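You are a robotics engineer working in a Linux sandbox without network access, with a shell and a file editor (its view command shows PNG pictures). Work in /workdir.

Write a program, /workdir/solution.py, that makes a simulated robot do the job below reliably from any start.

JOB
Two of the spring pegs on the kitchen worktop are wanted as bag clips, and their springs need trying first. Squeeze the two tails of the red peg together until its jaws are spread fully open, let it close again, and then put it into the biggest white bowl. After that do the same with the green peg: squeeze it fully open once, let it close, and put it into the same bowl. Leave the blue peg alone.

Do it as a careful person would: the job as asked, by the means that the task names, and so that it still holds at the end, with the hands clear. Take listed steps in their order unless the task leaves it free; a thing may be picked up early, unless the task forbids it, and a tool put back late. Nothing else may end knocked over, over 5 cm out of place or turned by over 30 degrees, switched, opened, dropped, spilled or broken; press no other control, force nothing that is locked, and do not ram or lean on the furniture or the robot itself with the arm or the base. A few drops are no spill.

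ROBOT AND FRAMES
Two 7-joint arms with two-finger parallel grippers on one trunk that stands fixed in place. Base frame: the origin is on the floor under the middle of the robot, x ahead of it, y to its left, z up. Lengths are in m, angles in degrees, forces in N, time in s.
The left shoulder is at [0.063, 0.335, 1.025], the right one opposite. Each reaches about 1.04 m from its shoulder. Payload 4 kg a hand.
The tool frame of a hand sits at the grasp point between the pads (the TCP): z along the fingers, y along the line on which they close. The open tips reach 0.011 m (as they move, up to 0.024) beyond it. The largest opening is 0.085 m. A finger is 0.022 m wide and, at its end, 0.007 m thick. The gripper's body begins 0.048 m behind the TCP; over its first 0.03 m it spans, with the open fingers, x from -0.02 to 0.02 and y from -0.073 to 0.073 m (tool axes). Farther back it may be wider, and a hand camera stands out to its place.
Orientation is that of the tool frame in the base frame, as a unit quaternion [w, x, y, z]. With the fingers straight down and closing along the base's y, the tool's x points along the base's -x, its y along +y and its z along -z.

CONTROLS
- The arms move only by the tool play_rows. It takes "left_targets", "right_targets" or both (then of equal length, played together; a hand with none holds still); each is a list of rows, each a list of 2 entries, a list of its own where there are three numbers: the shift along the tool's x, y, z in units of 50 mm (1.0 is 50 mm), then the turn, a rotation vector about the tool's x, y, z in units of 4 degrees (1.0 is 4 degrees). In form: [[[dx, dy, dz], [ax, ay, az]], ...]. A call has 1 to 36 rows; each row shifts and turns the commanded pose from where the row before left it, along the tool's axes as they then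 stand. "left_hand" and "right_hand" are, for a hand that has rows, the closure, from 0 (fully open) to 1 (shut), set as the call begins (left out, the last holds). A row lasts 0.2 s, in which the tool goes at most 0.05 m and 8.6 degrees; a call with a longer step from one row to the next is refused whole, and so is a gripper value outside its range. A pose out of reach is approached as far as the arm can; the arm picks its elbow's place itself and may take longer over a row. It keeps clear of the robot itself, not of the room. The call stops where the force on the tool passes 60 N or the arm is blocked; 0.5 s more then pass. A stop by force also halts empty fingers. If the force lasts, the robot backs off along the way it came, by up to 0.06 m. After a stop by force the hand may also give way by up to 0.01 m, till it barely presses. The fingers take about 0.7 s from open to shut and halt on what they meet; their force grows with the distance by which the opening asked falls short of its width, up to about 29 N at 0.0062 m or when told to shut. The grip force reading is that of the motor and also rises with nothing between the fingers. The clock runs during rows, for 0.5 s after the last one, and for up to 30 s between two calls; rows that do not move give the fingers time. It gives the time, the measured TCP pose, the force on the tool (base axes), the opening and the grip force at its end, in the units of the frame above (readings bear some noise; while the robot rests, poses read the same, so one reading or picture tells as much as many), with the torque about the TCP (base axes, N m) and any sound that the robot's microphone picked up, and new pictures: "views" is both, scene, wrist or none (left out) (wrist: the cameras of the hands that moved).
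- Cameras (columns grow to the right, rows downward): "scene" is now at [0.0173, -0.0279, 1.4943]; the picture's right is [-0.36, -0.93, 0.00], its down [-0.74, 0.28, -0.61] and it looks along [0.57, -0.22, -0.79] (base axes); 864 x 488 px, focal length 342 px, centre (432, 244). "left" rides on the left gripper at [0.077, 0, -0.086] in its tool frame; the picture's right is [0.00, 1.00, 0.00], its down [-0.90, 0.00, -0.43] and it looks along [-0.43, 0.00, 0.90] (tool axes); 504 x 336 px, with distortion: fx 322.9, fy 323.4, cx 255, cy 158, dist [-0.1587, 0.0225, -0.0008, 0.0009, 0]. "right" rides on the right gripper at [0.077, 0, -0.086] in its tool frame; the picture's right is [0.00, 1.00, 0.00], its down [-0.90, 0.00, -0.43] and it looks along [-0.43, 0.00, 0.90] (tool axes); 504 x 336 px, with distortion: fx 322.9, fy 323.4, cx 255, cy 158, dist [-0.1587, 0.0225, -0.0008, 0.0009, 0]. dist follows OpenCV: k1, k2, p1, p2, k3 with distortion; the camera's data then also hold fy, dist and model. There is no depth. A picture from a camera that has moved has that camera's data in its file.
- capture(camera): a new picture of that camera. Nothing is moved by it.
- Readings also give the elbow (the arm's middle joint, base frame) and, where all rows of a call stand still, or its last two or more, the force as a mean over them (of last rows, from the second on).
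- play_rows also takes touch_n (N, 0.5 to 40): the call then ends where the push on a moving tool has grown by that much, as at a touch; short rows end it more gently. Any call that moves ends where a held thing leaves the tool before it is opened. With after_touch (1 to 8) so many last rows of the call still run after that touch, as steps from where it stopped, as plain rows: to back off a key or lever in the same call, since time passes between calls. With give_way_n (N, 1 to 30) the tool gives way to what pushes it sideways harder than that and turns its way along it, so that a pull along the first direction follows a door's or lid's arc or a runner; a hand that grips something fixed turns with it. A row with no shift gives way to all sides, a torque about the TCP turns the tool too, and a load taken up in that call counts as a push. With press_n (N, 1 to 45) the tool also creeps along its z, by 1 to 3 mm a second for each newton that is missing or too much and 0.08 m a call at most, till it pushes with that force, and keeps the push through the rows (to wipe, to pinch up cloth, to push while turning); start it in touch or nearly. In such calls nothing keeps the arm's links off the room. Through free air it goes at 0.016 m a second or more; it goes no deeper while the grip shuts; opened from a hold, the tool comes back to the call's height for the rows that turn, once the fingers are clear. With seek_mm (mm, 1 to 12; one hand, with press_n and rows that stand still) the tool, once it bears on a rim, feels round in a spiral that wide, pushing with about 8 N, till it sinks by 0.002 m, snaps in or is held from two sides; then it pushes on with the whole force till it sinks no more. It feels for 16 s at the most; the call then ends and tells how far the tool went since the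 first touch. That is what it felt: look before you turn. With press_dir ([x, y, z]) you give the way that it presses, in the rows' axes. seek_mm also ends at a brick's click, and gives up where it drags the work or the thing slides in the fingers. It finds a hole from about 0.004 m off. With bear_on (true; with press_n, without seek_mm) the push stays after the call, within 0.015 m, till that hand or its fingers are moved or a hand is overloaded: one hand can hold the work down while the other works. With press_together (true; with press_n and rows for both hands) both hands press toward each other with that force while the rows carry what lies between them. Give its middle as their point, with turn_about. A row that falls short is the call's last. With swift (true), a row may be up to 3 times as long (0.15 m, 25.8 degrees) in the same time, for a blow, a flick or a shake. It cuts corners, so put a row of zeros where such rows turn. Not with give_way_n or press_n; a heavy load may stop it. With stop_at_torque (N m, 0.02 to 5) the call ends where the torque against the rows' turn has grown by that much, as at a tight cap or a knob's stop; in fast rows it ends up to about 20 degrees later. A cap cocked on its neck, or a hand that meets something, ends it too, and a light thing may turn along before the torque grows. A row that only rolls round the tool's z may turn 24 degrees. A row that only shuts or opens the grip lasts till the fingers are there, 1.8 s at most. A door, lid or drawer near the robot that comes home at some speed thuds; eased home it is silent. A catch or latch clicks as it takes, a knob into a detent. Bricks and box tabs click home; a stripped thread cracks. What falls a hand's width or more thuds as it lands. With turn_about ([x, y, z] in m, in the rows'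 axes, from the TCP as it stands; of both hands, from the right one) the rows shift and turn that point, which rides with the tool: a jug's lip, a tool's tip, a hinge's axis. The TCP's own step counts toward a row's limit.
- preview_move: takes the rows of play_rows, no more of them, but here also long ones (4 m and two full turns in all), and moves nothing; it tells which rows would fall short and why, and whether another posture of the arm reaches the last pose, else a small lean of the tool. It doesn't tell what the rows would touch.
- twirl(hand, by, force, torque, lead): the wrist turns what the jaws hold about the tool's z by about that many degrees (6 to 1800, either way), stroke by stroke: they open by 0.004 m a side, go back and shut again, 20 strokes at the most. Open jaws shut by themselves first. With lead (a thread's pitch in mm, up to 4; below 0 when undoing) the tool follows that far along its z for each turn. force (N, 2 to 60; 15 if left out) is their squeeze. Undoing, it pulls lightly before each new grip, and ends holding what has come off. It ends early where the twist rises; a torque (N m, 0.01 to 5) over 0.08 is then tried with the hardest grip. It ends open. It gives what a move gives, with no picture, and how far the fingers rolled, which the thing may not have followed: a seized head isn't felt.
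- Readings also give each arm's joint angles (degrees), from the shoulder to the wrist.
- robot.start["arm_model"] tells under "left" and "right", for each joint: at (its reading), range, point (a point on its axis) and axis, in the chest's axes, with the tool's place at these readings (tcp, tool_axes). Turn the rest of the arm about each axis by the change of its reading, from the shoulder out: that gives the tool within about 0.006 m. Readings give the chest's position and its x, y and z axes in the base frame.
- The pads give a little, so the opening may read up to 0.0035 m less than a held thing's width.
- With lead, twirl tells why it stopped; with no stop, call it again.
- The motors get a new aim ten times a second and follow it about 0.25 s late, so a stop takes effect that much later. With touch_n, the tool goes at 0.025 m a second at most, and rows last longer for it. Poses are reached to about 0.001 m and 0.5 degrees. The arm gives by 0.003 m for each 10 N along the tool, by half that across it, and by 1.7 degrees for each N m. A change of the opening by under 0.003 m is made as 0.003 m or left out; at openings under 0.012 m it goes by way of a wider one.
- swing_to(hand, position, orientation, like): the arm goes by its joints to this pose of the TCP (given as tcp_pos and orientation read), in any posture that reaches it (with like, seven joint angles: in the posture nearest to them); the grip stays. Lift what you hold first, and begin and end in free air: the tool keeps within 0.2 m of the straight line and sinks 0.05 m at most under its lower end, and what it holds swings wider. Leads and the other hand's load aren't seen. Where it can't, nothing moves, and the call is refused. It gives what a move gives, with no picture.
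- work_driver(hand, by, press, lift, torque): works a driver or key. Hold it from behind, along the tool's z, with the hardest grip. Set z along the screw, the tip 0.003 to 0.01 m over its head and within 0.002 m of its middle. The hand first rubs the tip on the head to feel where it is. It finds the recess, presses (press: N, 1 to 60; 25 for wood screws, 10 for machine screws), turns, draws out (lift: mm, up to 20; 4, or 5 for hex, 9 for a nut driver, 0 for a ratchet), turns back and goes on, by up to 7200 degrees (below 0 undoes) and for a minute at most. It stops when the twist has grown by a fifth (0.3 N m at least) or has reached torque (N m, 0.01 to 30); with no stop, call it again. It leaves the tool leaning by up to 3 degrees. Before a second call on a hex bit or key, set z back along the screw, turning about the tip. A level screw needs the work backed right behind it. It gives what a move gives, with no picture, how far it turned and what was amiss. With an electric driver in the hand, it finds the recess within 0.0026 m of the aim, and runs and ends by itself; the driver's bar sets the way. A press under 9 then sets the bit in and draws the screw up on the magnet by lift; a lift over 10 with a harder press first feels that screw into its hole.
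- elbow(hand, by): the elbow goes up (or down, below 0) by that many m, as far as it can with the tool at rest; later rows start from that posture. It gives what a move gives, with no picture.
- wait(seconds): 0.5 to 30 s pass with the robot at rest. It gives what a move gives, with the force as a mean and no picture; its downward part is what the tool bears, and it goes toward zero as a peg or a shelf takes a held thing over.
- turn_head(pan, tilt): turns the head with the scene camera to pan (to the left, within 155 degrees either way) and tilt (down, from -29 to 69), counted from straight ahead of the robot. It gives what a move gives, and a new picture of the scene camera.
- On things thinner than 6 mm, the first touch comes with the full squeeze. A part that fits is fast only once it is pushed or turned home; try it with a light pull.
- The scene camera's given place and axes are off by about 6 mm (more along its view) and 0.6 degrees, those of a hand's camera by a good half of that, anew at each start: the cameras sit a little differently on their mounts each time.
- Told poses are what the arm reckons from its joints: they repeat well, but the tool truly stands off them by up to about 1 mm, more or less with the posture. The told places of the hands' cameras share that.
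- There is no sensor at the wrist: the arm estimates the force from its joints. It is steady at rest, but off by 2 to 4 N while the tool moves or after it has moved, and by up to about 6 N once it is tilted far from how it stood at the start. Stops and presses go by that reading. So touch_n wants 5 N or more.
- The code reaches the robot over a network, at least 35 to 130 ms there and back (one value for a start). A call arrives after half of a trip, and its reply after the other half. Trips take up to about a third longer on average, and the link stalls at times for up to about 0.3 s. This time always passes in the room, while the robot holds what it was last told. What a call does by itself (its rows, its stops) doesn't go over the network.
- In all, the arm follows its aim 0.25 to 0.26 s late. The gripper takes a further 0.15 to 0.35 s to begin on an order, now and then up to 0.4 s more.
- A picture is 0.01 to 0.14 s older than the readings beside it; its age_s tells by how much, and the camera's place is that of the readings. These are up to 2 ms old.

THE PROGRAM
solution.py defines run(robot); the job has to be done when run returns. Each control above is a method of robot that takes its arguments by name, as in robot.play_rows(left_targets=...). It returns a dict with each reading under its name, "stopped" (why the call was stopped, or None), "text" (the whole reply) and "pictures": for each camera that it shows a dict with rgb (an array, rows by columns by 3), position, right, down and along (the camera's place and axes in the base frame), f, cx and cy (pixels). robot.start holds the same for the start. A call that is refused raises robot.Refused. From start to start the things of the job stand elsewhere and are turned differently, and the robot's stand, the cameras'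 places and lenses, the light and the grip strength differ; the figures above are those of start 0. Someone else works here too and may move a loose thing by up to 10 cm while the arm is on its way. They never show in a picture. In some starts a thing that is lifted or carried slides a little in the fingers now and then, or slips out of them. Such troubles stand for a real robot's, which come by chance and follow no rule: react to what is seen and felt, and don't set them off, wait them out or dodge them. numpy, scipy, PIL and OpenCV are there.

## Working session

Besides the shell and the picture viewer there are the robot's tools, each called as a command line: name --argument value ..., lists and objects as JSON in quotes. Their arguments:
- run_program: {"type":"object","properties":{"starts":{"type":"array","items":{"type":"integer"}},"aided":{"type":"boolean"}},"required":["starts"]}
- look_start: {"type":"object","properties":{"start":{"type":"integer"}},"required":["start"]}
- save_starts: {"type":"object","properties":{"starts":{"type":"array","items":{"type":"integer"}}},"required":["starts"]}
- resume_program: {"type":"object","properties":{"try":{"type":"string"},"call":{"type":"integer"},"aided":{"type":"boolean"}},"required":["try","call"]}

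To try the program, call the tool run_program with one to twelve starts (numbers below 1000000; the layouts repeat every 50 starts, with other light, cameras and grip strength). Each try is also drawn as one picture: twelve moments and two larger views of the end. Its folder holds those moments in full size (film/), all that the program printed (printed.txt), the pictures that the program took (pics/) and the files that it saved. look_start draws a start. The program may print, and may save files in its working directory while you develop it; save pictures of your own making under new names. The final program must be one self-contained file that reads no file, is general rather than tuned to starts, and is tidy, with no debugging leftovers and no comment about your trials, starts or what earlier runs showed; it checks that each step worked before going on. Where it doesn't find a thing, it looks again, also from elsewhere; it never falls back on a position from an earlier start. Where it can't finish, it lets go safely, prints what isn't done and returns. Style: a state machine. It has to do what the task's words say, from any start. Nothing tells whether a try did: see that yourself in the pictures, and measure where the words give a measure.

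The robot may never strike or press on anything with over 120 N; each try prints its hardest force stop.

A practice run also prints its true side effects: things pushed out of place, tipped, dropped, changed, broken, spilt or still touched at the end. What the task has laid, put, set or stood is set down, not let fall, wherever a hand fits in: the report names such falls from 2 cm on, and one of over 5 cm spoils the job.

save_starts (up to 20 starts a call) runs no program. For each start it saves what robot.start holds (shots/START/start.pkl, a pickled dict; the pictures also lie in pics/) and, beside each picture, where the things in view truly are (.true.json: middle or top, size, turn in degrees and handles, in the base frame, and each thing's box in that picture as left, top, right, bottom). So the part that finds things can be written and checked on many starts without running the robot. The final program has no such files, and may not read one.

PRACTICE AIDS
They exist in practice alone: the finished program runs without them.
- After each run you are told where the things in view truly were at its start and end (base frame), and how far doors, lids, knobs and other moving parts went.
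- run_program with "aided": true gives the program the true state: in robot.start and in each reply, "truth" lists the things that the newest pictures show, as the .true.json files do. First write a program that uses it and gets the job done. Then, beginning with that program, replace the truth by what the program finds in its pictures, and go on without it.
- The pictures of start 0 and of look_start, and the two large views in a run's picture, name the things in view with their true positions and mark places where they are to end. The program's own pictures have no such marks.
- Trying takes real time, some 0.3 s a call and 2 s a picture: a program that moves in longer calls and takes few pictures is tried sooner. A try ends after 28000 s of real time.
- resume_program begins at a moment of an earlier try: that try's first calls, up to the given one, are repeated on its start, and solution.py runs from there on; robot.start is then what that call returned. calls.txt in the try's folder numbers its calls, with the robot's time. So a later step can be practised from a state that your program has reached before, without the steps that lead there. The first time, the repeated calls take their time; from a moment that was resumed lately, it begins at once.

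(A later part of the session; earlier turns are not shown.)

View /workdir/dev/m0.png

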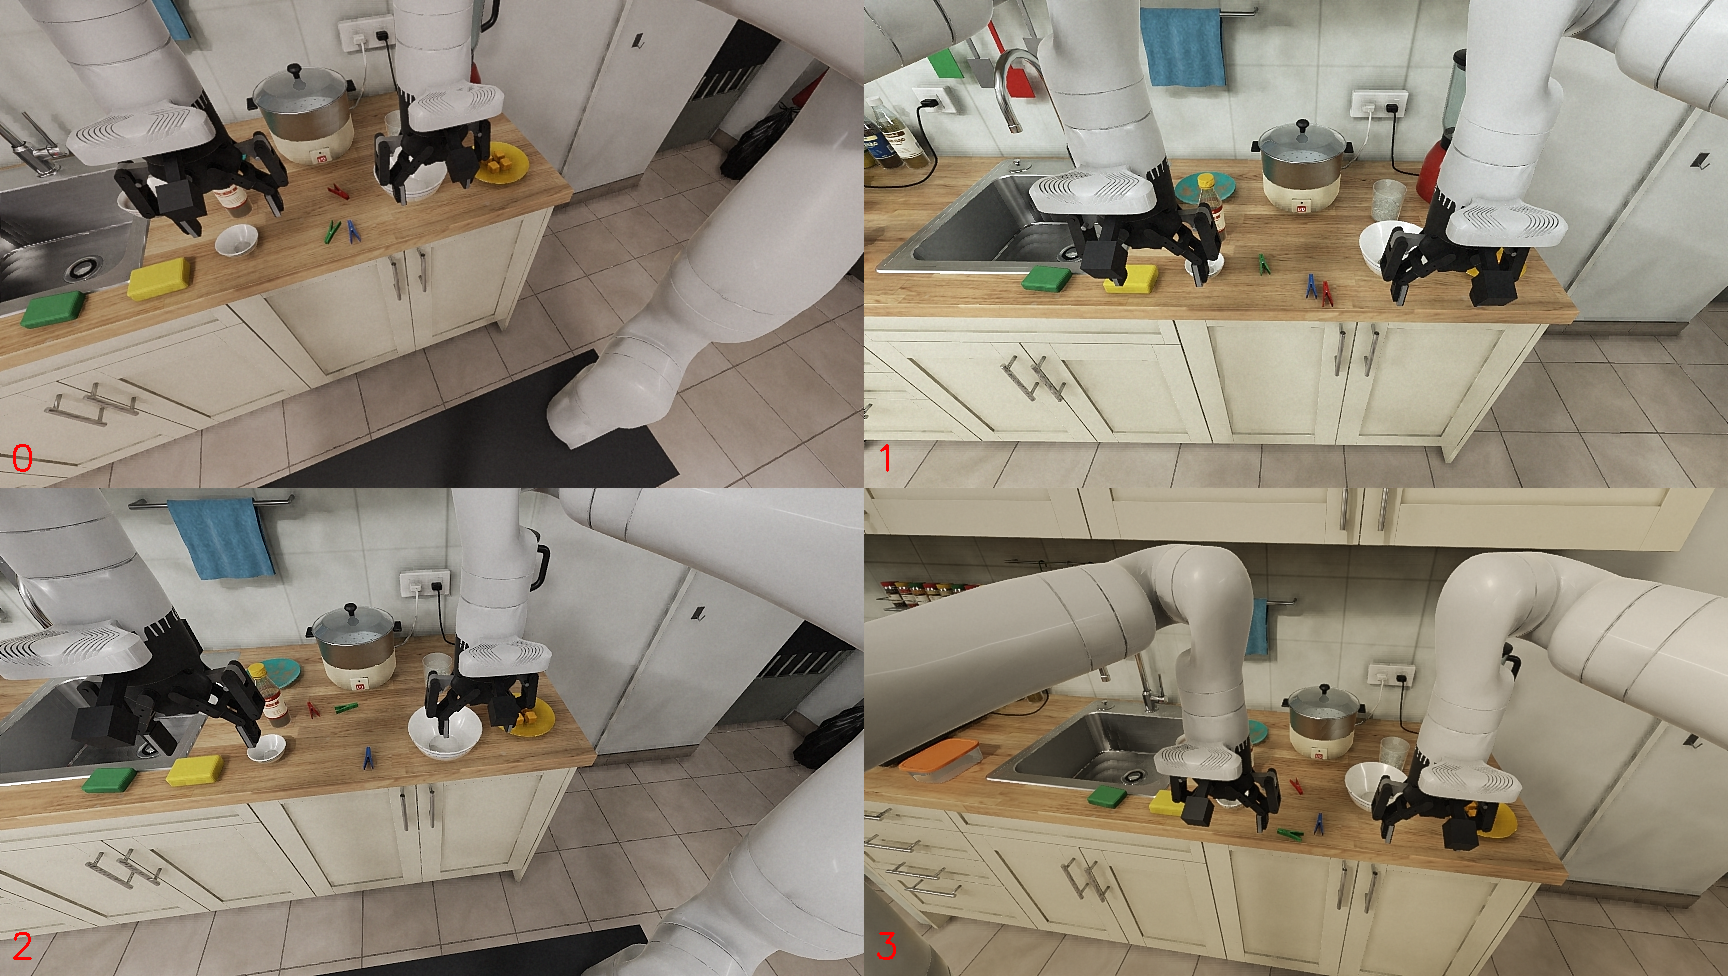

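View /workdir/dev/m1.png

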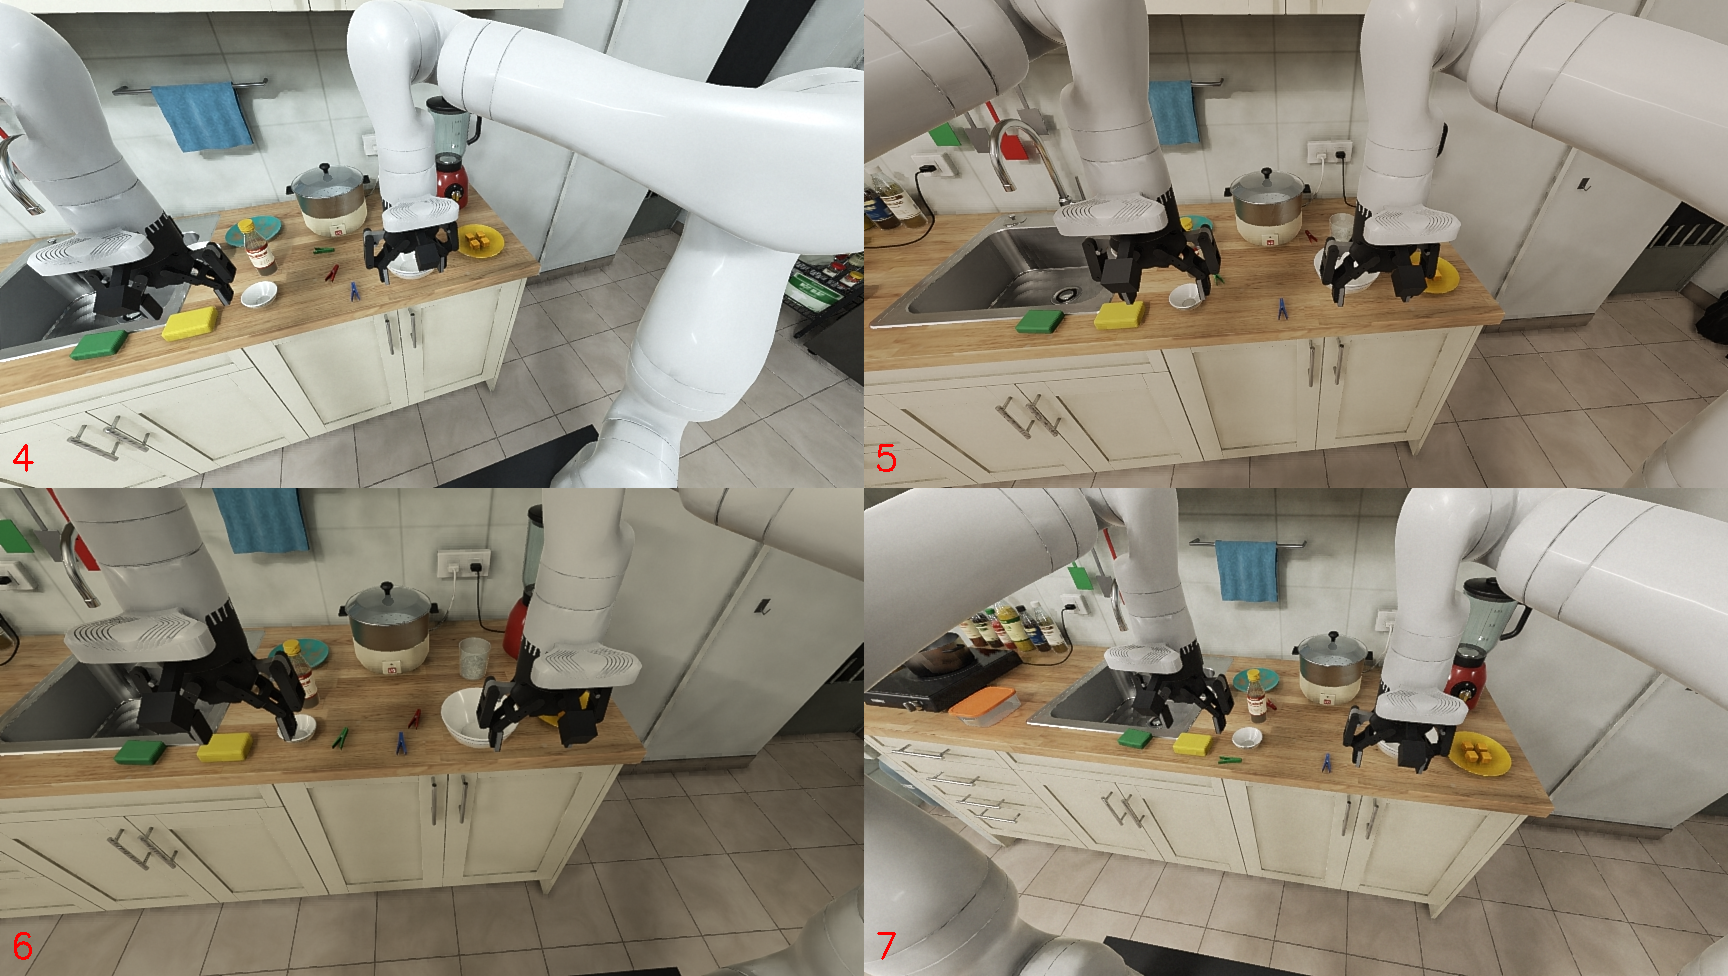

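View /workdir/dev/m2.png

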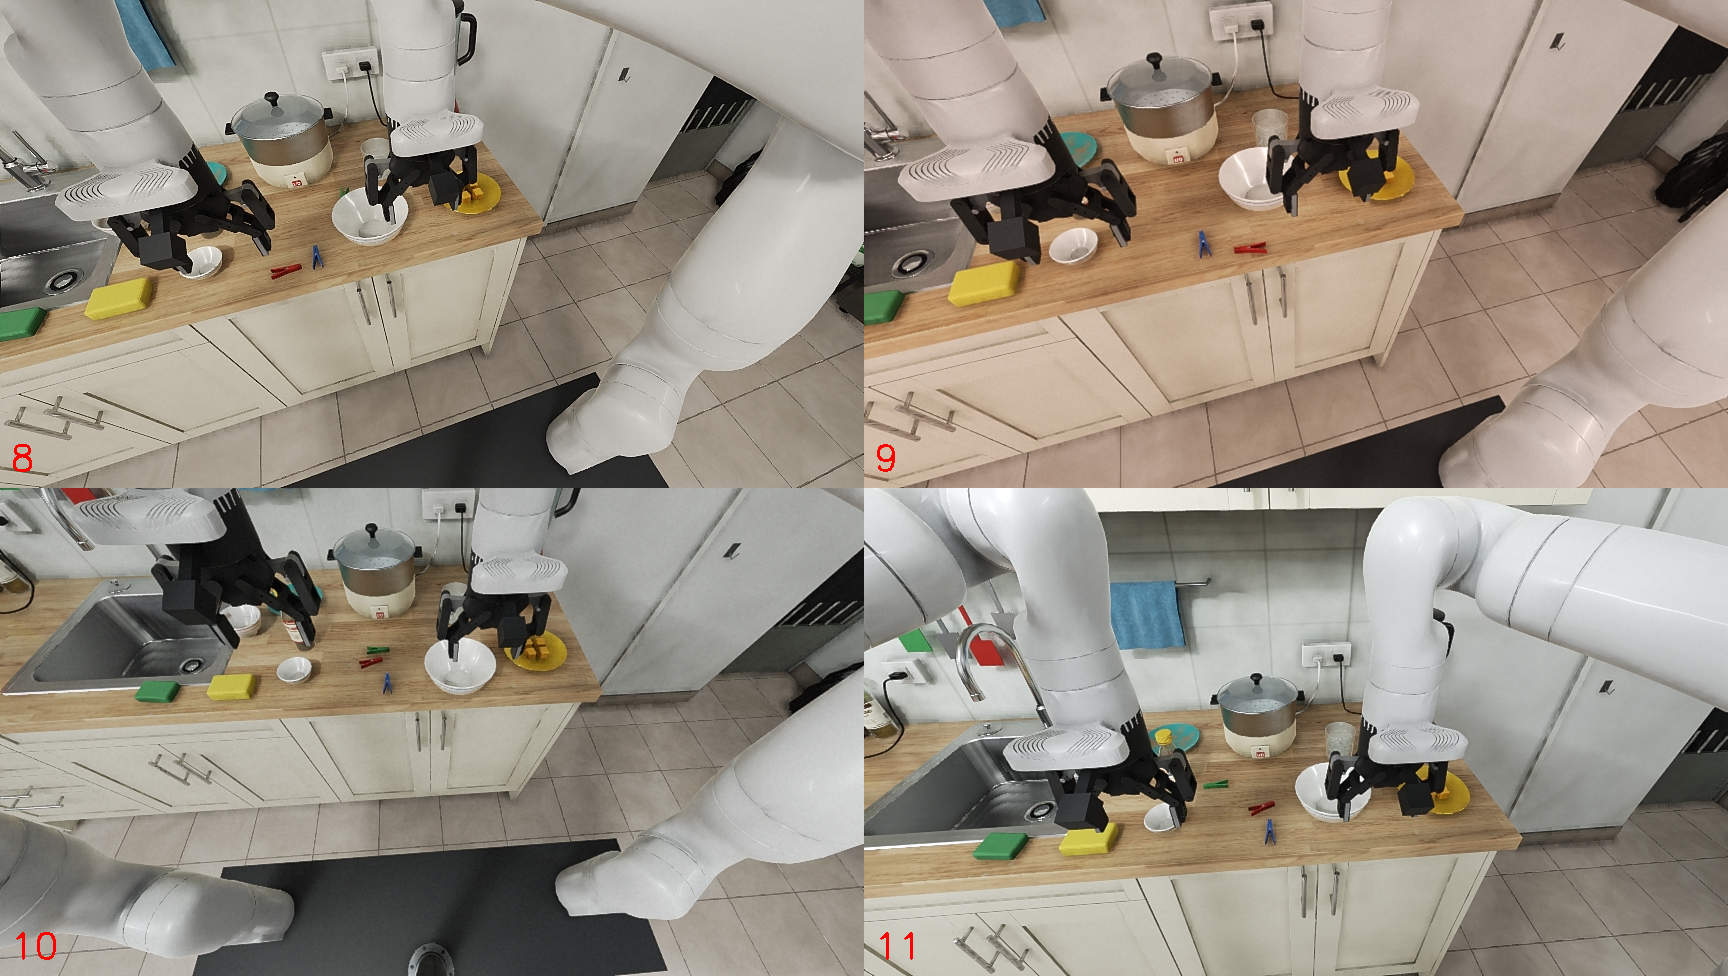

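View /workdir/dev/m4.png

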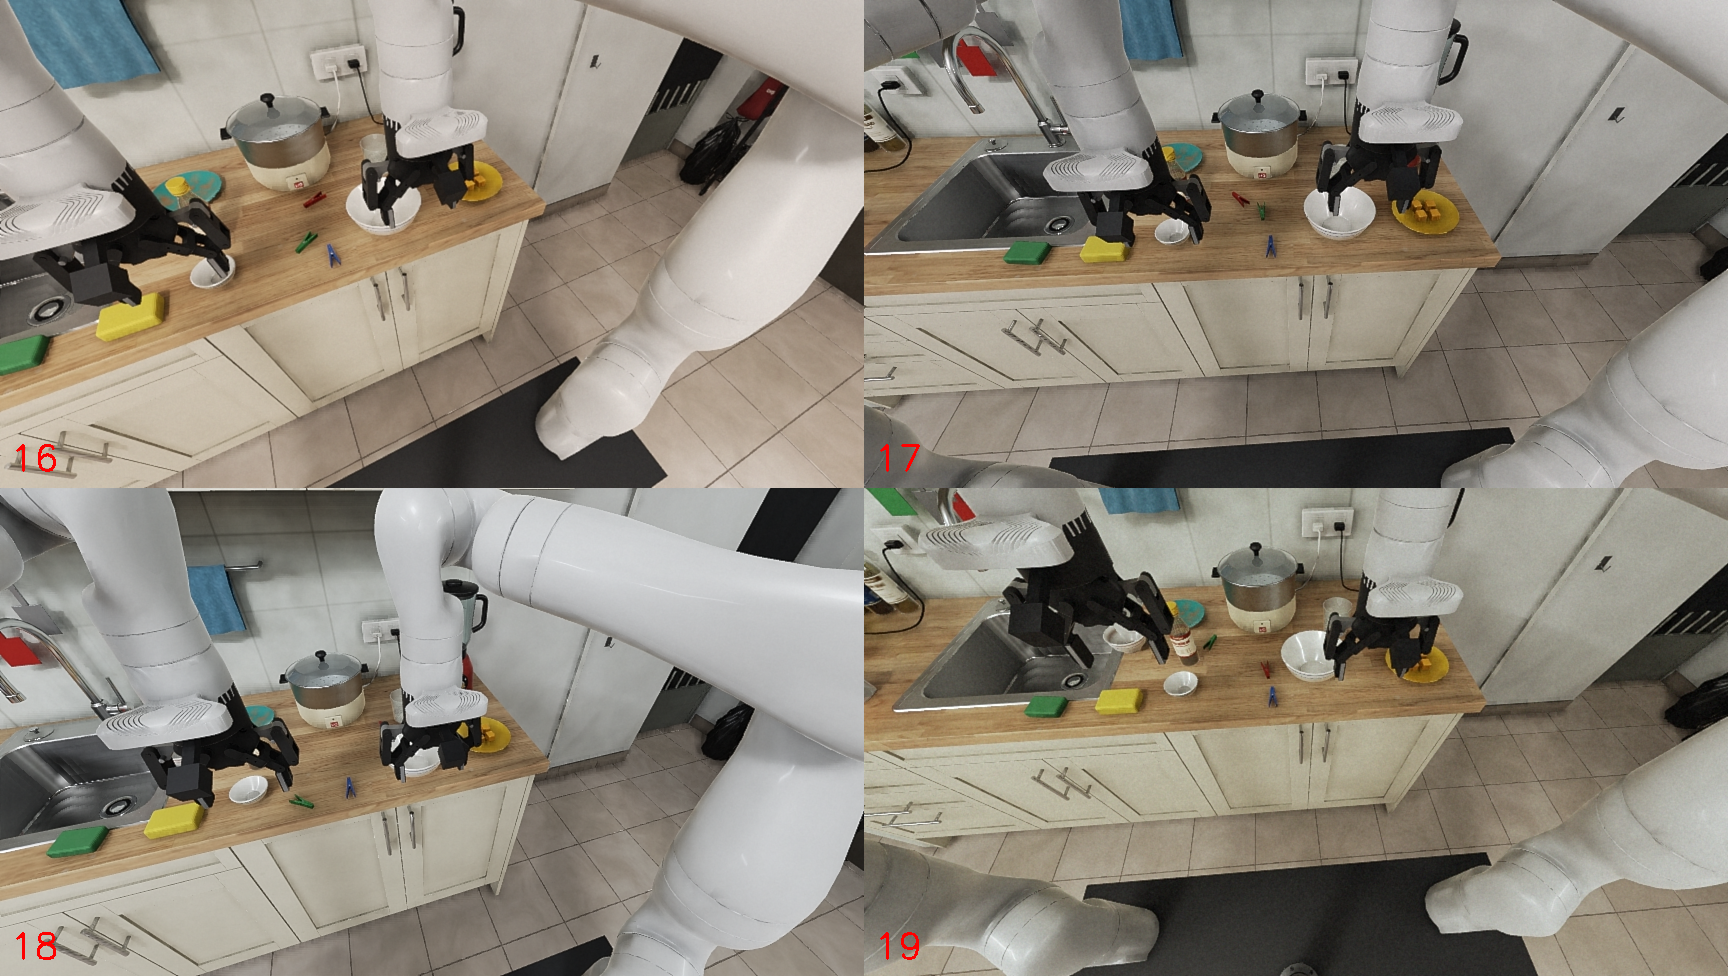

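```bash
cd /workdir; cat > dev/lib0.py <<'EOF'
import numpy as np, cv2, pickle, json
from scipy.spatial.transform import Rotation as Rot

def rot_of(q): return Rot.from_quat([q[1],q[2],q[3],q[0]])
def down(yaw):
    # fingers down; tool x points along heading yaw (deg)
    c,s=np.cos(np.radians(yaw)),np.sin(np.radians(yaw))
    x=np.array([c,s,0]);z=np.array([0,0,-1.]);y=np.cross(z,x)
    return Rot.from_matrix(np.c_[x,y,z])
class R:
    def __init__(s,robot): s.r=robot; s.last=robot.start; s.n=0
    def pose(s,h): return np.array(s.last[h+'_tcp_pos']),rot_of(s.last[h+'_orientation'])
    def rows(s,h,p,r,step=0.04,ang=8,n=None):
        p0,r0=s.pose(h); d=np.array(p)-p0; rv=(r0.inv()*r).as_rotvec()
        if n is None: n=int(max(1,np.ceil(np.linalg.norm(d)/step),np.ceil(np.degrees(np.linalg.norm(rv))/ang)))
        out=[]
        for i in range(n):
            ri=r0*Rot.from_rotvec(rv*i/n)
            out.append([(ri.inv().apply(d/n)/0.05).tolist(),(np.degrees(rv/n)/4).tolist()])
        return out
    def move(s,h,p,r=None,step=0.04,**kw):
        if r is None: r=s.pose(h)[1]
        s.last=s.r.play_rows(**{h+'_targets':s.rows(h,p,r,step)},**kw)
        pp,rr=s.pose(h)
        print('move',h,np.round(p,4),'err mm',np.round((pp-p)*1000,1),'deg',round(np.degrees((rr.inv()*r).magnitude()),2),s.last['stopped'],s.last[h+'_joint angles'],s.last[h+'_force'],'t',s.last['time'])
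        return s.last
    def grip(s,h,w,n=1,**kw):
        s.last=s.r.play_rows(**{h+'_targets':[[[0,0,0],[0,0,0]]]*n,h+'_hand':float(np.clip(1-w/0.085,0,1))},**kw)
        print('grip',h,w,'->',s.last[h+'_width'],s.last[h+'_grip_force'],s.last['stopped'],s.last[h+'_force'],'t',s.last['time'])
        return s.last
    def cap(s,c,tag=''):
        s.last=s.r.capture(camera=c) if True else None
        return s.last
EOF
cat > dev/e1.py <<'EOF'
def run(robot):
    r=R(robot)
    print([m for m in dir(robot) if not m.startswith('_')])
    print(robot.start['truth'])
    r.move('left',[0.33,0.42,1.2]); r.move('right',[0.33,-0.42,1.2])
    o=robot.turn_head(pan=0,tilt=42); print(o['text']); print(o.keys()); print(o['truth'])
    r.last=o
    r.move('right',[0.6,-0.05,1.22],down(180),views='wrist')
    r.move('right',[0.67,-0.026,1.05],down(180),views='wrist')
    o=r.move('right',[0.67,-0.026,0.98],down(210),views='both'); print(o['text'])
    o=robot.capture(camera='right'); print(o.keys(), o['text'])
    print(robot.preview_move(right_targets=r.rows('right',[0.89,-0.14,0.936],down(180))))
    for w in (0.06,0.04,0.03,0.02,0.012,0.0): r.grip('right',w,views='wrist' if w in (0.04,0.0) else 'none')
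EOF
cat dev/lib0.py dev/e1.py > solution.py
```

```text
(no output)
```

run_program --starts '[0]' --aided true

```text
start 0: the program ran to its end; ended at 20 s after 14 calls; force stops 0; side effects: none; picture: runs/002_start0/film.png
truly, at the start (base frame, m): first peg lever middle [0.674, -0.033, 0.915], turned to -0.0 degrees (shut 0.0, open 24.0); clothes peg middle [0.67, -0.023, 0.915], turned 30.0 degrees; noodle bowl middle [0.623, -0.197, 0.946], turned 123.0 degrees; fifth peg lever middle [0.55, 0.01, 0.915], turned to -0.0 degrees (shut 0.0, open 24.0); clothes peg middle [0.557, 0.018, 0.915], turned -32.0 degrees; clothes peg middle [0.539, -0.036, 0.915], turned 180.0 degrees; fourth peg lever middle [0.541, -0.025, 0.915], turned to -0.0 degrees (shut 0.0, open 24.0); dipping dish middle [0.58, 0.2, 0.927], turned 180.0 degrees; dish sponge middle [0.545, 0.35, 0.925]; dipping sauce bottle middle [0.7, 0.2, 0.994], turned -90.0 degrees; mango cube middle [0.612, -0.413, 0.925], turned -171.0 degrees
truly, at the end (base frame, m): first peg lever middle [0.674, -0.033, 0.915], turned to -0.0 degrees (shut 0.0, open 24.0); clothes peg middle [0.67, -0.023, 0.915], turned 30.0 degrees; noodle bowl middle [0.623, -0.197, 0.946], turned 123.0 degrees; fifth peg lever middle [0.55, 0.01, 0.915], turned to -0.0 degrees (shut 0.0, open 24.0); clothes peg middle [0.557, 0.018, 0.915], turned -32.0 degrees; clothes peg middle [0.539, -0.036, 0.915], turned 180.0 degrees; fourth peg lever middle [0.541, -0.025, 0.915], turned to -0.0 degrees (shut 0.0, open 24.0); steamer switch middle [0.777, -0.01, 0.945], slid to -0.0 (shut 0.0, open 0.002); rice cup middle [0.8, -0.23, 0.953], turned -167.0 degrees; dish sponge middle [0.545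, 0.35, 0.925]; green scouring sponge middle [0.545, 0.53, 0.922]; mango cube middle [0.612, -0.413, 0.925], turned -171.0 degrees; steamer lid middle [0.89, -0.01, 1.099], turned -90.0 degrees; dipping sauce bottle lid middle [0.7, 0.2, 1.073], turned -90.0 degrees; mango cube middle [0.65, -0.412, 0.925], turned -169.0 degrees; steamer tier middle [0.89, -0.01, 1.033], turned -90.0 degrees
truly, parts that move: first peg lever turns from 0 (shut) to 24 (open) degrees: -0 at the start, -0 to -0 on the way, -0 at the end; fifth peg lever turns from 0 (shut) to 24 (open) degrees: -0 at the start, -0 to -0 on the way, -0 at the end; fourth peg lever turns from 0 (shut) to 24 (open) degrees: -0 at the start, -0 to -0 on the way, -0 at the end; steamer switch slides from 0 (shut) to 2 (open) mm: -0 at the start, -0 to -0 on the way, -0 at the end
': 0, 'foot_top_z': [0.91, 0.981]}, {'name': 'fifth peg lever', 'centre': [0.55, 0.01, 0.915], 'moves': 'turns', 'axis': [0.0, 0.0, 1.0], 'pivot': [0.551, 0.015, 0.915], 'now': -0.0, 'shut_open': [0.0, 24.0]}, {'name': 'clothes peg', 'centre': [0.557, 0.018, 0.915], 'size': [0.062, 0.011, 0.011], 'yaw': -32.0, 'tilt': 0, 'foot_top_z': [0.91, 0.921]}, {'name': 'clothes peg', 'centre': [0.539, -0.036, 0.915], 'size': [0.062, 0.011, 0.011], 'yaw': 180.0, 'tilt': 0, 'foot_top_z': [0.91, 0.921]}, {'name': 'fourth peg lever', 'centre': [0.541, -0.025, 0.915], 'moves': 'turns', 'axis': [0.0, 0.0, 1.0], 'pivot': [0.542, -0.03, 0.915], 'now': -0.0, 'shut_open': [0.0, 24.0]}, {'name': 'steamer switch', 'centre': [0.777, -0.01, 0.945], 'handles': [[0.775, -0.01, 0.945]], 'moves': 'slides', 'axis': [1.0, 0.0, 0.0], 'now': -0.0, 'shut_open': [0.0, 0.002]}, {'name': 'rice cup', 'centre': [0.8, -0.23, 0.953], 'size': [0.084, 0.08, 0.085], 'yaw':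 -167.0, 'tilt': 0, 'foot_top_z': [0.91, 0.995]}, {'name': 'dish sponge', 'centre': [0.545, 0.35, 0.925], 'corners': [[0.516, 0.304, 0.927], [0.574, 0.304, 0.923], [0.574, 0.395, 0.927], [0.516, 0.395, 0.927]], 'top_z': 0.94}, {'name': 'green scouring sponge', 'centre': [0.545, 0.53, 0.922], 'corners': [[0.567, 0.489, 0.924], [0.574, 0.565, 0.926], [0.523, 0.57, 0.92], [0.516, 0.494, 0.922]], 'top_z': 0.934}, {'name': 'mango cube', 'centre': [0.612, -0.413, 0.925], 'size': [0.026, 0.024, 0.022], 'yaw': -171.0, 'tilt': 0, 'foot_top_z': [0.914, 0.936]}, {'name': 'steamer lid', 'centre': [0.89, -0.01, 1.099], 'size': [0.22, 0.22, 0.057], 'yaw': -90.0, 'tilt': 0, 'foot_top_z': [1.07, 1.127]}, {'name': 'dipping sauce bottle lid', 'centre': [0.7, 0.2, 1.073], 'size': [0.034, 0.034, 0.016], 'yaw': -90.0, 'tilt': 0, 'foot_top_z': [1.065, 1.081]}, {'name': 'mango cube', 'centre': [0.65, -0.412, 0.925], 'size': [0.026, 0.024, 0.022], 'yaw': -169.0, 'tilt': 0, 'foot_top_z': [0.914, 0.936]}, {'name': 'steamer tier', 'centre': [0.89, -0.01, 1.033], 'size': [0.26, 0.216, 0.075], 'yaw': -90.0, 'tilt': 0, 'foot_top_z': [0.995, 1.07], 'handles': [[0.89, 0.11, 1.059], [0.89, -0.13, 1.059]]}], 'pictures': {}}
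grip right 0.06 -> 0.0604 0.1 None [1.1, 0.1, 0.4] t 13.9
grip right 0.04 -> 0.0403 0.0 None [1.1, 0.1, 0.5] t 15.1
grip right 0.03 -> 0.0304 0.0 None [1.1, 0.1, 0.4] t 16.4
grip right 0.02 -> 0.0205 0.0 None [1.1, 0.1, 0.4] t 17.6
grip right 0.012 -> 0.0125 0.1 None [1.1, 0.1, 0.4] t 18.8
grip right 0.0 -> 0.0 21.5 None [1.1, 0.1, 0.5] t 20.0
```

```bash
cd /workdir; ls -R runs/002_start0 | head -60; cat runs/002_start0/calls.txt | cut -c1-300; cut -c1-900 runs/002_start0/printed.txt
```

```text
runs/002_start0:
calls.txt
film
film.png
pics
printed.txt
solution.py

runs/002_start0/film:
00_0s.png
01_0s.png
02_6s.png
03_6s.png
04_7s.png
05_7s.png
06_12s.png
07_12s.png
08_18s.png
09_18s.png
10_20s.png
11_20s.png

runs/002_start0/pics:
000_left.json
000_left.png
000_right.json
000_right.png
000_scene.json
000_scene.png
004_scene.json
004_scene.png
005_right.json
005_right.png
006_right.json
006_right.png
007_right.json
007_right.png
007_scene.json
007_scene.png
008_right.json
008_right.png
011_right.json
011_right.png
016_right.json
016_right.png
1 3.2 s play_rows
2 6.1 s play_rows
3 7.4 s turn_head
4 10.3 s play_rows
5 11.2 s play_rows
6 12.3 s play_rows
7 12.4 s capture
8 12.5 s preview_move
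9 13.9 s play_rows
10 15.1 s play_rows
11 16.4 s play_rows
12 17.6 s play_rows
13 18.8 s play_rows
14 20.0 s play_rows
['Refused', 'start']
[{'name': 'first peg lever', 'centre': [0.674, -0.033, 0.915], 'moves': 'turns', 'axis': [0.0, 0.0, 1.0], 'pivot': [0.67, -0.029, 0.915], 'now': -0.0, 'shut_open': [0.0, 24.0]}, {'name': 'clothes peg', 'centre': [0.67, -0.023, 0.915], 'size': [0.062, 0.011, 0.011], 'yaw': 30.0, 'tilt': 0, 'foot_top_z': [0.91, 0.921]}, {'name': 'noodle bowl', 'centre': [0.623, -0.197, 0.946], 'size': [0.17, 0.162, 0.071], 'yaw': 123.0, 'tilt': 0, 'foot_top_z': [0.91, 0.981]}, {'name': 'fifth peg lever', 'centre': [0.55, 0.01, 0.915], 'moves': 'turns', 'axis': [0.0, 0.0, 1.0], 'pivot': [0.551, 0.015, 0.915], 'now': -0.0, 'shut_open': [0.0, 24.0]}, {'name': 'clothes peg', 'centre': [0.557, 0.018, 0.915], 'size': [0.062, 0.011, 0.011], 'yaw': -32.0, 'tilt': 0, 'foot_top_z': [0.91, 0.921]}, {'name': 'clothes peg', 'centre': [0.539, -0.036, 0.915], 'size': [0.062, 0.011, 0.011], 'yaw': 180.0, 'tilt': 0, 'foot_
move left [0.33 0.42 1.2 ] err mm [-0.4  0.  -0.1] deg 0.26 None [71.5, -18.3, 63.5, 82.7, 16.6, 105.0, 175.4] [0.3, -1.4, 1.2] t 3.2
move right [ 0.33 -0.42  1.2 ] err mm [ 0.4  0.9 -0.6] deg 0.28 None [71.6, -18.0, 63.8, 82.7, 16.4, 105.0, 175.4] [1.5, 0.9, 0.4] t 6.1
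time: 7.4
left_tcp_pos: [0.3297, 0.42, 1.2]
left_orientation: [0.0, 0.0, 1.0, 0.0]
left_force: [0.5, -1.0, 1.8]
left_torque: [0.15, 0.05, 0.02]
left_width: 0.0851
left_grip_force: 0.0
left_joint angles: [71.2, -18.1, 63.2, 82.8, 16.6, 104.9, 175.3]
left_elbow: [0.0278, 0.451, 1.4269]
right_tcp_pos: [0.3303, -0.4189, 1.1995]
right_orientation: [-0.001, 0.001, 1.0, 0.0]
right_force: [1.3, 1.3, 1.3]
right_torque: [0.01, 0.27, 0.03]
right_width: 0.0851
right_grip_force: 0.1
right_joint angles: [71.3, -17.8, 63.5, 82.8, 16.5, 104.9, 175.3]
right_elbow: [0.0288, -0.4501, 1.4271]
chest position: [-0.0001, -0.0001, 1.0248]
chest axes: [[1.0, 0.0, 0.0], [0.0, 1.0, 0.0], [0.0, 0.0, 1.0]]
head pan, tilt: [0.1, 41.9]
dict_keys(['stopped', 'text', 'time', 'left_tcp_pos', 'left_orientation', 'left_force', 'left_torque', 'left_width', 'left_grip_force', 'left_joint angles', 'left_elbow', 'right_tcp_pos', 'right_orientation', 'right_force', 'right_torque', 'right_width', 'right_grip_force', 'right_joint angles', 'right_elbow', 'chest position', 'chest axes', 'head pan, tilt', 'truth', 'pictures'])
[{'name': 'first peg lever', 'centre': [0.674, -0.033, 0.915], 'moves': 'turns', 'axis': [0.0, 0.0, 1.0], 'pivot': [0.67, -0.029, 0.915], 'now': -0.0, 'shut_open': [0.0, 24.0]}, {'name': 'clothes peg', 'centre': [0.67, -0.023, 0.915], 'size': [0.062, 0.011, 0.011], 'yaw': 30.0, 'tilt': 0, 'foot_top_z': [0.91, 0.921]}, {'name': 'noodle bowl', 'centre': [0.623, -0.197, 0.946], 'size': [0.17, 0.162, 0.071], 'yaw': 123.0, 'tilt': 0, 'foot_top_z': [0.91, 0.981]}, {'name': 'fifth peg lever', 'centre': [0.55, 0.01, 0.915], 'moves': 'turns', 'axis': [0.0, 0.0, 1.0], 'pivot': [0.551, 0.015, 0.915], 'now': -0.0, 'shut_open': [0.0, 24.0]}, {'name': 'clothes peg', 'centre': [0.557, 0.018, 0.915], 'size':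 [0.062, 0.011, 0.011], 'yaw': -32.0, 'tilt': 0, 'foot_top_z': [0.91, 0.921]}, {'name': 'dish sponge', 'centre': [0.545, 0.35, 0.925], 'corners': [[0.516, 0.304, 0.927], [0.574, 0.304, 0.923], [0.574
move right [ 0.6  -0.05  1.22] err mm [ -84.  -114.2   -7.2] deg 0.2 None [175.7, -35.2, 115.5, 39.9, 36.1, 118.0, 143.2] [0.8, -0.3, 0.0] t 10.3
move right [ 0.67  -0.026  1.05 ] err mm [-139.1 -124.7  144.3] deg 0.66 None [175.2, -39.8, 104.8, 41.1, 44.5, 117.4, 138.6] [0.9, -0.6, 1.1] t 11.2
move right [ 0.67  -0.026  0.98 ] err mm [-122.5 -110.2  186.7] deg 26.58 None [175.6, -46.1, 93.0, 43.2, 55.2, 117.7, 136.9] [0.2, -0.6, -0.1] t 12.3
time: 12.3
left_tcp_pos: [0.3297, 0.4199, 1.2]
left_orientation: [0.0, 0.0, 1.0, -0.001]
left_force: [0.4, -0.3, 0.4]
left_torque: [0.04, 0.12, -0.02]
left_width: 0.0851
left_grip_force: 0.1
left_joint angles: [71.2, -18.1, 63.2, 82.8, 16.6, 104.9, 175.3]
left_elbow: [0.0278, 0.451, 1.4269]
right_tcp_pos: [0.5475, -0.1362, 1.1667]
right_orientation: [0.006, -0.03, 1.0, 0.005]
right_force: [0.2, -0.6, -0.1]
right_torque: [0.25, -0.01, 0.17]
right_width: 0.0851
right_grip_force: 0.1
right_joint angles: [175.6, -46.1, 93.0, 43.2, 55.2, 117.7, 136.9]
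right_elbow: [0.3589, -0.3411, 1.3207]
right hand out of reach, approached as far as the arm can: row 2 (row 2: joint 1, 6 at its end (1 is at the shoulder); short by 0.036 m and 4.0 degrees)
right joints allow a turn about the tool's z of: [310.0, -30.0]
chest position: [-0.0001, -0.0001, 1.0248]
chest axes: [[1.0, 0.0, 0.0], [0.0, 1.0, 0.0], [0.0, 0.0, 1.0]]
head pan, tilt: [0.1, 41.9]
dict_keys(['stopped', 'text', 'taken', 'truth', 'pictures']) taken
{'stopped': None, 'text': 'right hand would fall short: row 1, 2, 3, 4, 5, 6, 7, 8, 9, 10, 11 (row 1: joint 1, 6 at its end (1 is at the shoulder); short by 0.019 m and 0.0 degrees; no clear posture reaches the last pose from here)', 'right hand would fall short': 'row 1, 2, 3, 4, 5, 6, 7, 8, 9, 10, 11 (row 1: joint 1, 6 at its end (1 is at the shoulder); short by 0.019 m and 0.0 degrees; no clear posture reaches the last pose from here)', 'truth': [{'name': 'first peg lever', 'centre': [0.674, -0.033, 0.915], 'moves': 'turns', 'axis': [0.0, 0.0, 1.0], 'pivot': [0.67, -0.029, 0.915], 'now': -0.0, 'shut_open': [0.0, 24.0]}, {'name': 'clothes peg', 'centre': [0.67, -0.023, 0.915], 'size': [0.062, 0.011, 0.011], 'yaw': 30.0, 'tilt': 0, 'foot_top_z': [0.91, 0.921]}, {'name': 'noodle bowl', 'centre': [0.623, -0.197, 0.946], 'size': [0.17, 0.162, 0.071], 'yaw': 123.0, 'tilt': 0, 'foot_top_z': 
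grip right 0.06 -> 0.0604 0.1 None [1.1, 0.1, 0.4] t 13.9
grip right 0.04 -> 0.0403 0.0 None [1.1, 0.1, 0.5] t 15.1
grip right 0.03 -> 0.0304 0.0 None [1.1, 0.1, 0.4] t 16.4
grip right 0.02 -> 0.0205 0.0 None [1.1, 0.1, 0.4] t 17.6
grip right 0.012 -> 0.0125 0.1 None [1.1, 0.1, 0.4] t 18.8
grip right 0.0 -> 0.0 21.5 None [1.1, 0.1, 0.5] t 20.0
```

View /workdir/runs/002_start0/film.png

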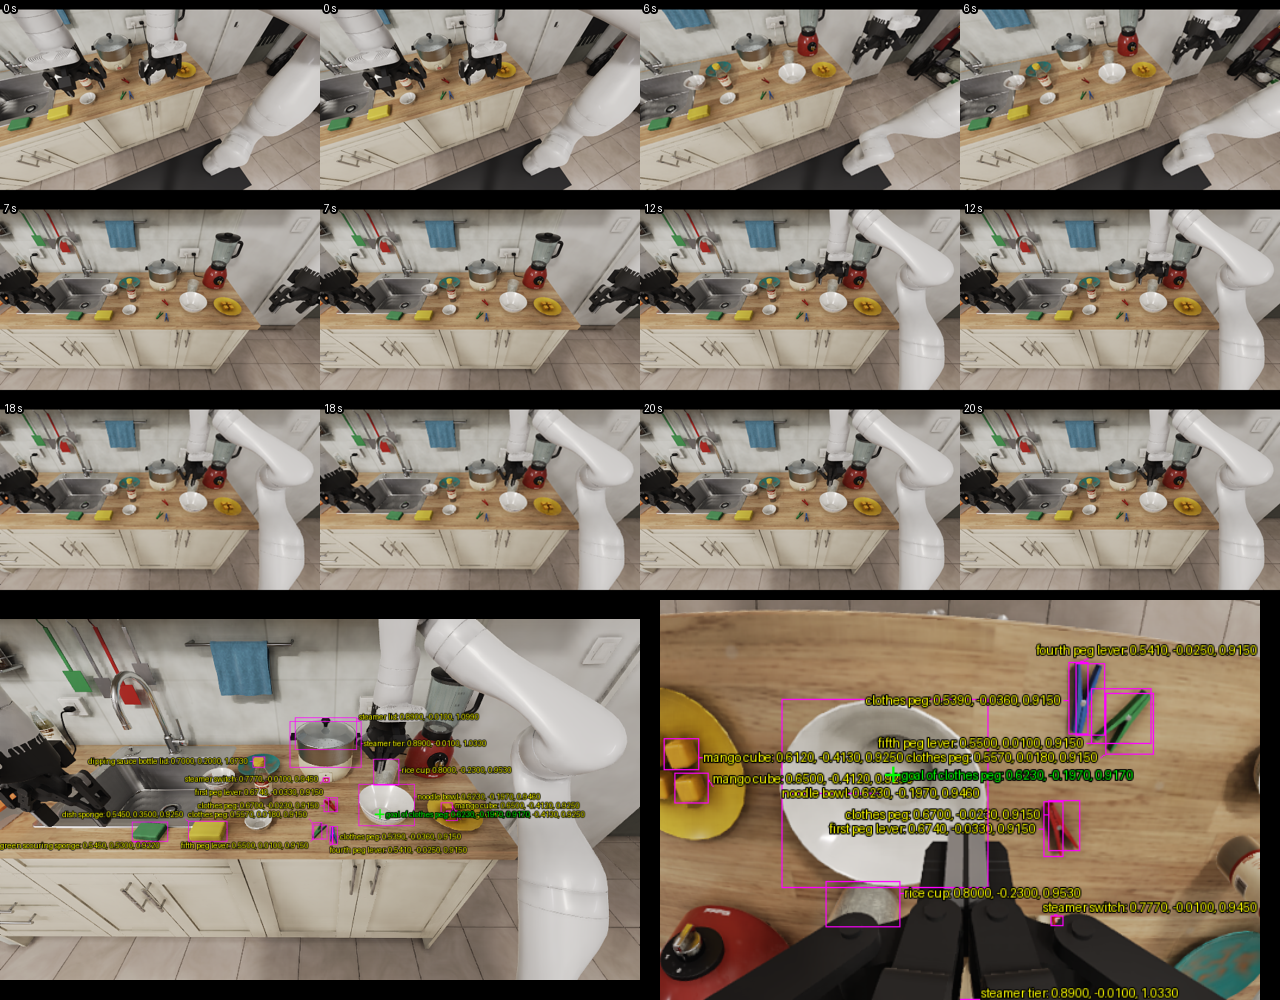

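```bash
cd /workdir; cat >> dev/lib0.py <<'EOF'

class Kin:
    def __init__(s,start,h):
        m=start['arm_model'][h]; s.q0=np.radians(m['at']); s.lim=np.radians(m['range'])
        c=np.array(start['chest position'])
        s.pt=np.array(m['point'])+c; s.ax=np.array(m['axis']); s.ax/=np.linalg.norm(s.ax,axis=1)[:,None]
        s.p=np.array(m['tcp'])+c; s.R=Rot.from_matrix(np.array(m['tool_axes']).T).as_matrix()
    def fk(s,q):
        Rm=np.eye(3);t=np.zeros(3);P=[];A=[]
        for i in range(7):
            P.append(Rm@s.pt[i]+t);A.append(Rm@s.ax[i])
            Ri=cv2.Rodrigues(s.ax[i]*(q[i]-s.q0[i]))[0]
            t=t+Rm@(s.pt[i]-Ri@s.pt[i]);Rm=Rm@Ri
        return Rm@s.p+t,Rm@s.R,np.array(P),np.array(A)
    def ik(s,p,r,seed,pref=None):
        q=np.radians(seed).astype(float);Rt=r.as_matrix();pref=q.copy() if pref is None else np.radians(pref)
        for it in range(100):
            pp,Rm,P,A=s.fk(q)
            e=np.r_[p-pp,0.3*cv2.Rodrigues(Rt@Rm.T)[0].ravel()]
            J=np.r_[np.cross(A,pp-P).T,0.3*A.T]
            Ji=J.T@np.linalg.inv(J@J.T+1e-4*np.eye(6))
            z=np.zeros(7);z[2]=-q[2]*0.5
            dq=Ji@e+((np.eye(7)-Ji@J)@z if it<60 else 0)
            q=q+dq*min(1,0.3/max(abs(dq).max(),1e-9))
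            q[[0,2,4,6]]=(q[[0,2,4,6]]+np.pi)%(2*np.pi)-np.pi
        return np.degrees(q),np.linalg.norm(e)
def quat(r): x,y,z,w=r.as_quat(); return [float(w),float(x),float(y),float(z)]
def swing(r,h,p,rot):
    k=Kin(r.r.start,h); q,e=k.ik(np.array(p),rot,[20,25,0,70,0,85,0])
    r.last=r.r.swing_to(hand=h,position=list(map(float,p)),orientation=quat(rot),like=q.tolist())
    print('swing',h,p,np.round(q,1),round(e,4),'->',r.last[h+'_joint angles'],r.last[h+'_tcp_pos'],r.last['stopped'],'t',r.last['time'])
def pegs(o):
    return [(t['name'],t['centre'],t.get('yaw'),t.get('now'),t.get('tilt')) for t in o['truth'] if 'peg' in t['name']]
EOF
cat > dev/t1.py <<'EOF'
exec(open('dev/lib0.py').read())
s=pickle.load(open('shots/0/start.pkl','rb'))
k=Kin(s,'right')
print(k.fk(np.radians([175.6, -46.1, 93.0, 43.2, 55.2, 117.7, 136.9]))[:1], 'true [0.5475, -0.1362, 1.1667]')
print(k.fk(np.zeros(7)))
print(Kin(s,'left').fk(np.zeros(7)))
for p in ([0.6,-0.05,1.15],[0.6,-0.05,0.936],[0.67,-0.026,0.936],[0.5,-0.06,0.936],[0.45,-0.35,1.2]):
  for y in (0,180): print(p,y,np.round(k.ik(np.array(p),down(y),[20,25,0,70,0,85,0])[0],1),k.ik(np.array(p),down(y),[20,25,0,70,0,85,0])[1])
EOF
python3 dev/t1.py
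```

```text
(array([ 0.54690415, -0.13573829,  1.16699943]),) true [0.5475, -0.1362, 1.1667]
(array([ 0.05990031, -0.32865703,  2.06941216]), array([[-9.99999990e-01,  5.07442850e-05,  1.28736369e-04],
       [-5.07412068e-05, -9.99999998e-01,  2.39134934e-05],
       [ 1.28737582e-04,  2.39069610e-05,  9.99999991e-01]]), array([[ 0.0599    , -0.3301    ,  0.8964    ],
       [ 0.05995446, -0.33547094,  1.0248    ],
       [ 0.05989921, -0.34183916,  1.23521868],
       [ 0.05990262, -0.33547135,  1.44551191],
       [ 0.05985715, -0.3291009 ,  1.6539641 ],
       [ 0.05987182, -0.32890208,  1.75991206],
       [ 0.05989678, -0.32871786,  1.92741211]]), array([[ 0.00000000e+00,  0.00000000e+00,  1.00000000e+00],
       [ 5.71221036e-05,  9.99999998e-01,  0.00000000e+00],
       [ 7.60284880e-07, -2.19205200e-05, -1.00000000e+00],
       [ 9.69740981e-05,  9.99999995e-01, -3.53103345e-05],
       [-8.00903201e-05, -5.54819109e-05, -9.99999995e-01],
       [-1.27709863e-05,  9.99999998e-01, -5.54508901e-05],
       [-1.28826359e-04, -2.40934979e-05, -9.99999991e-01]]))
(array([0.05990954, 0.32863742, 2.0694608 ]), array([[-9.99999999e-01, -4.32133515e-05, -2.12686388e-05],
       [ 4.32125145e-05, -9.99999998e-01,  3.93521500e-05],
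       [-2.12703393e-05,  3.93512309e-05,  9.99999999e-01]]), array([[0.0599    , 0.3299    , 0.8964    ],
       [0.05989142, 0.33528516, 1.0248    ],
       [0.05993749, 0.34165859, 1.23517107],
       [0.05992009, 0.33523768, 1.4455773 ],
       [0.05990609, 0.32886441, 1.65400427],
       [0.05992436, 0.32872351, 1.7599603 ],
       [0.05991314, 0.32858803, 1.92746063]]), array([[ 0.00000000e+00,  0.00000000e+00, -1.00000000e+00],
       [-2.26624225e-05,  1.00000000e+00,  0.00000000e+00],
       [ 9.69005232e-05,  4.63122046e-05,  9.99999994e-01],
       [ 5.23445206e-05,  9.99999997e-01,  5.48271532e-05],
       [ 1.02108813e-04, -1.51028073e-05,  9.99999995e-01],
       [ 1.72403670e-04,  9.99999985e-01, -3.56734822e-05],
       [-2.12136373e-05,  3.93871476e-05,  9.99999999e-01]]))
[0.6, -0.05, 1.15] 0 [ 27.4  50.8   0.9   8.3  -0.7 120.5 -27.1] 0.013250802825425446
[0.6, -0.05, 1.15] 180 [ 27.4  48.5   0.8  13.5  -0.6 117.3 152.9] 0.011804735377961681
[0.6, -0.05, 0.936] 0 [ 27.3  45.9   0.   57.3   0.   76.8 -27.3] 3.469446951953614e-16
[0.6, -0.05, 0.936] 180 [ 27.3  45.9  -0.   57.3   0.   76.8 152.7] 5.689893001203927e-16
[0.67, -0.026, 0.936] 0 [ 26.4  60.9   0.   26.2   0.   92.9 -26.4] 1.5704757352569647e-16
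[0.67, -0.026, 0.936] 180 [ 26.4  60.9  -0.   26.1   0.   92.9 153.6] 3.3710814849392077e-16
[0.5, -0.06, 0.936] 0 [ 31.4  33.2   0.   81.4   0.   65.3 -31.4] 2.603703785810335e-16
[0.5, -0.06, 0.936] 180 [ 31.4  33.2  -0.   81.4   0.   65.3 148.6] 2.423651445728339e-16
[0.45, -0.35, 1.2] 0 [ -3.1  11.6   0.   65.    0.  103.3   3.1] 1.5700924586837752e-16
[0.45, -0.35, 1.2] 180 [  -3.1   11.6   -0.    65.     0.   103.3 -176.9] 5.551115123125783e-17
```

View /workdir/runs/002_start0/pics/004_scene.png

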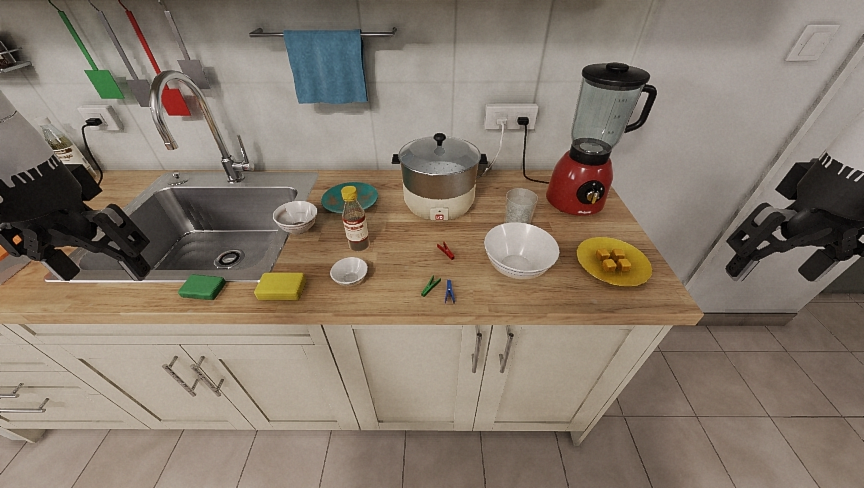

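```bash
cd /workdir; cat > dev/e2.py <<'EOF'
def run(robot):
    r=R(robot); h='right'
    piv=np.array([0.502,-0.0618,0]); yaw=-99; u=np.array([np.cos(np.radians(yaw)),np.sin(np.radians(yaw)),0]); Z=np.array([0,0,1.])
    g=down(yaw+180)
    swing(r,h,piv+Z*1.1,g)
    r.move(h,piv+Z*1.02,g,views='wrist')
    r.grip(h,0.05)
    r.move(h,piv+u*0.028+Z*0.97,g,views='wrist')
    o=r.move(h,piv+u*0.028+Z*0.937,g,step=0.01,views='wrist'); print(pegs(o)[:2]); print(o['text'])
    for w in (0.034,0.030,0.026,0.022,0.018,0.014,0.010,0.0,0.04):
        o=r.grip(h,w,views='wrist'); print(pegs(o))
    r.move(h,piv+u*0.028+Z*0.97,g,step=0.01,views='wrist')
    r.move(h,piv+Z*0.97,g,step=0.01)
    r.move(h,piv+Z*0.937,g,step=0.01)
    for w in (0.022,0.018,0.014,0.010,0.0):
        o=r.grip(h,w,views='wrist'); print(pegs(o))
    o=r.move(h,piv+Z*1.0,g,step=0.01,views='both');print(pegs(o))
    r.move(h,piv+Z*0.937,g,step=0.01)
    r.grip(h,0.04)
    r.move(h,piv+Z*1.0,g,step=0.01)
EOF
cat dev/lib0.py dev/e2.py > solution.py
```

```text
(no output)
```

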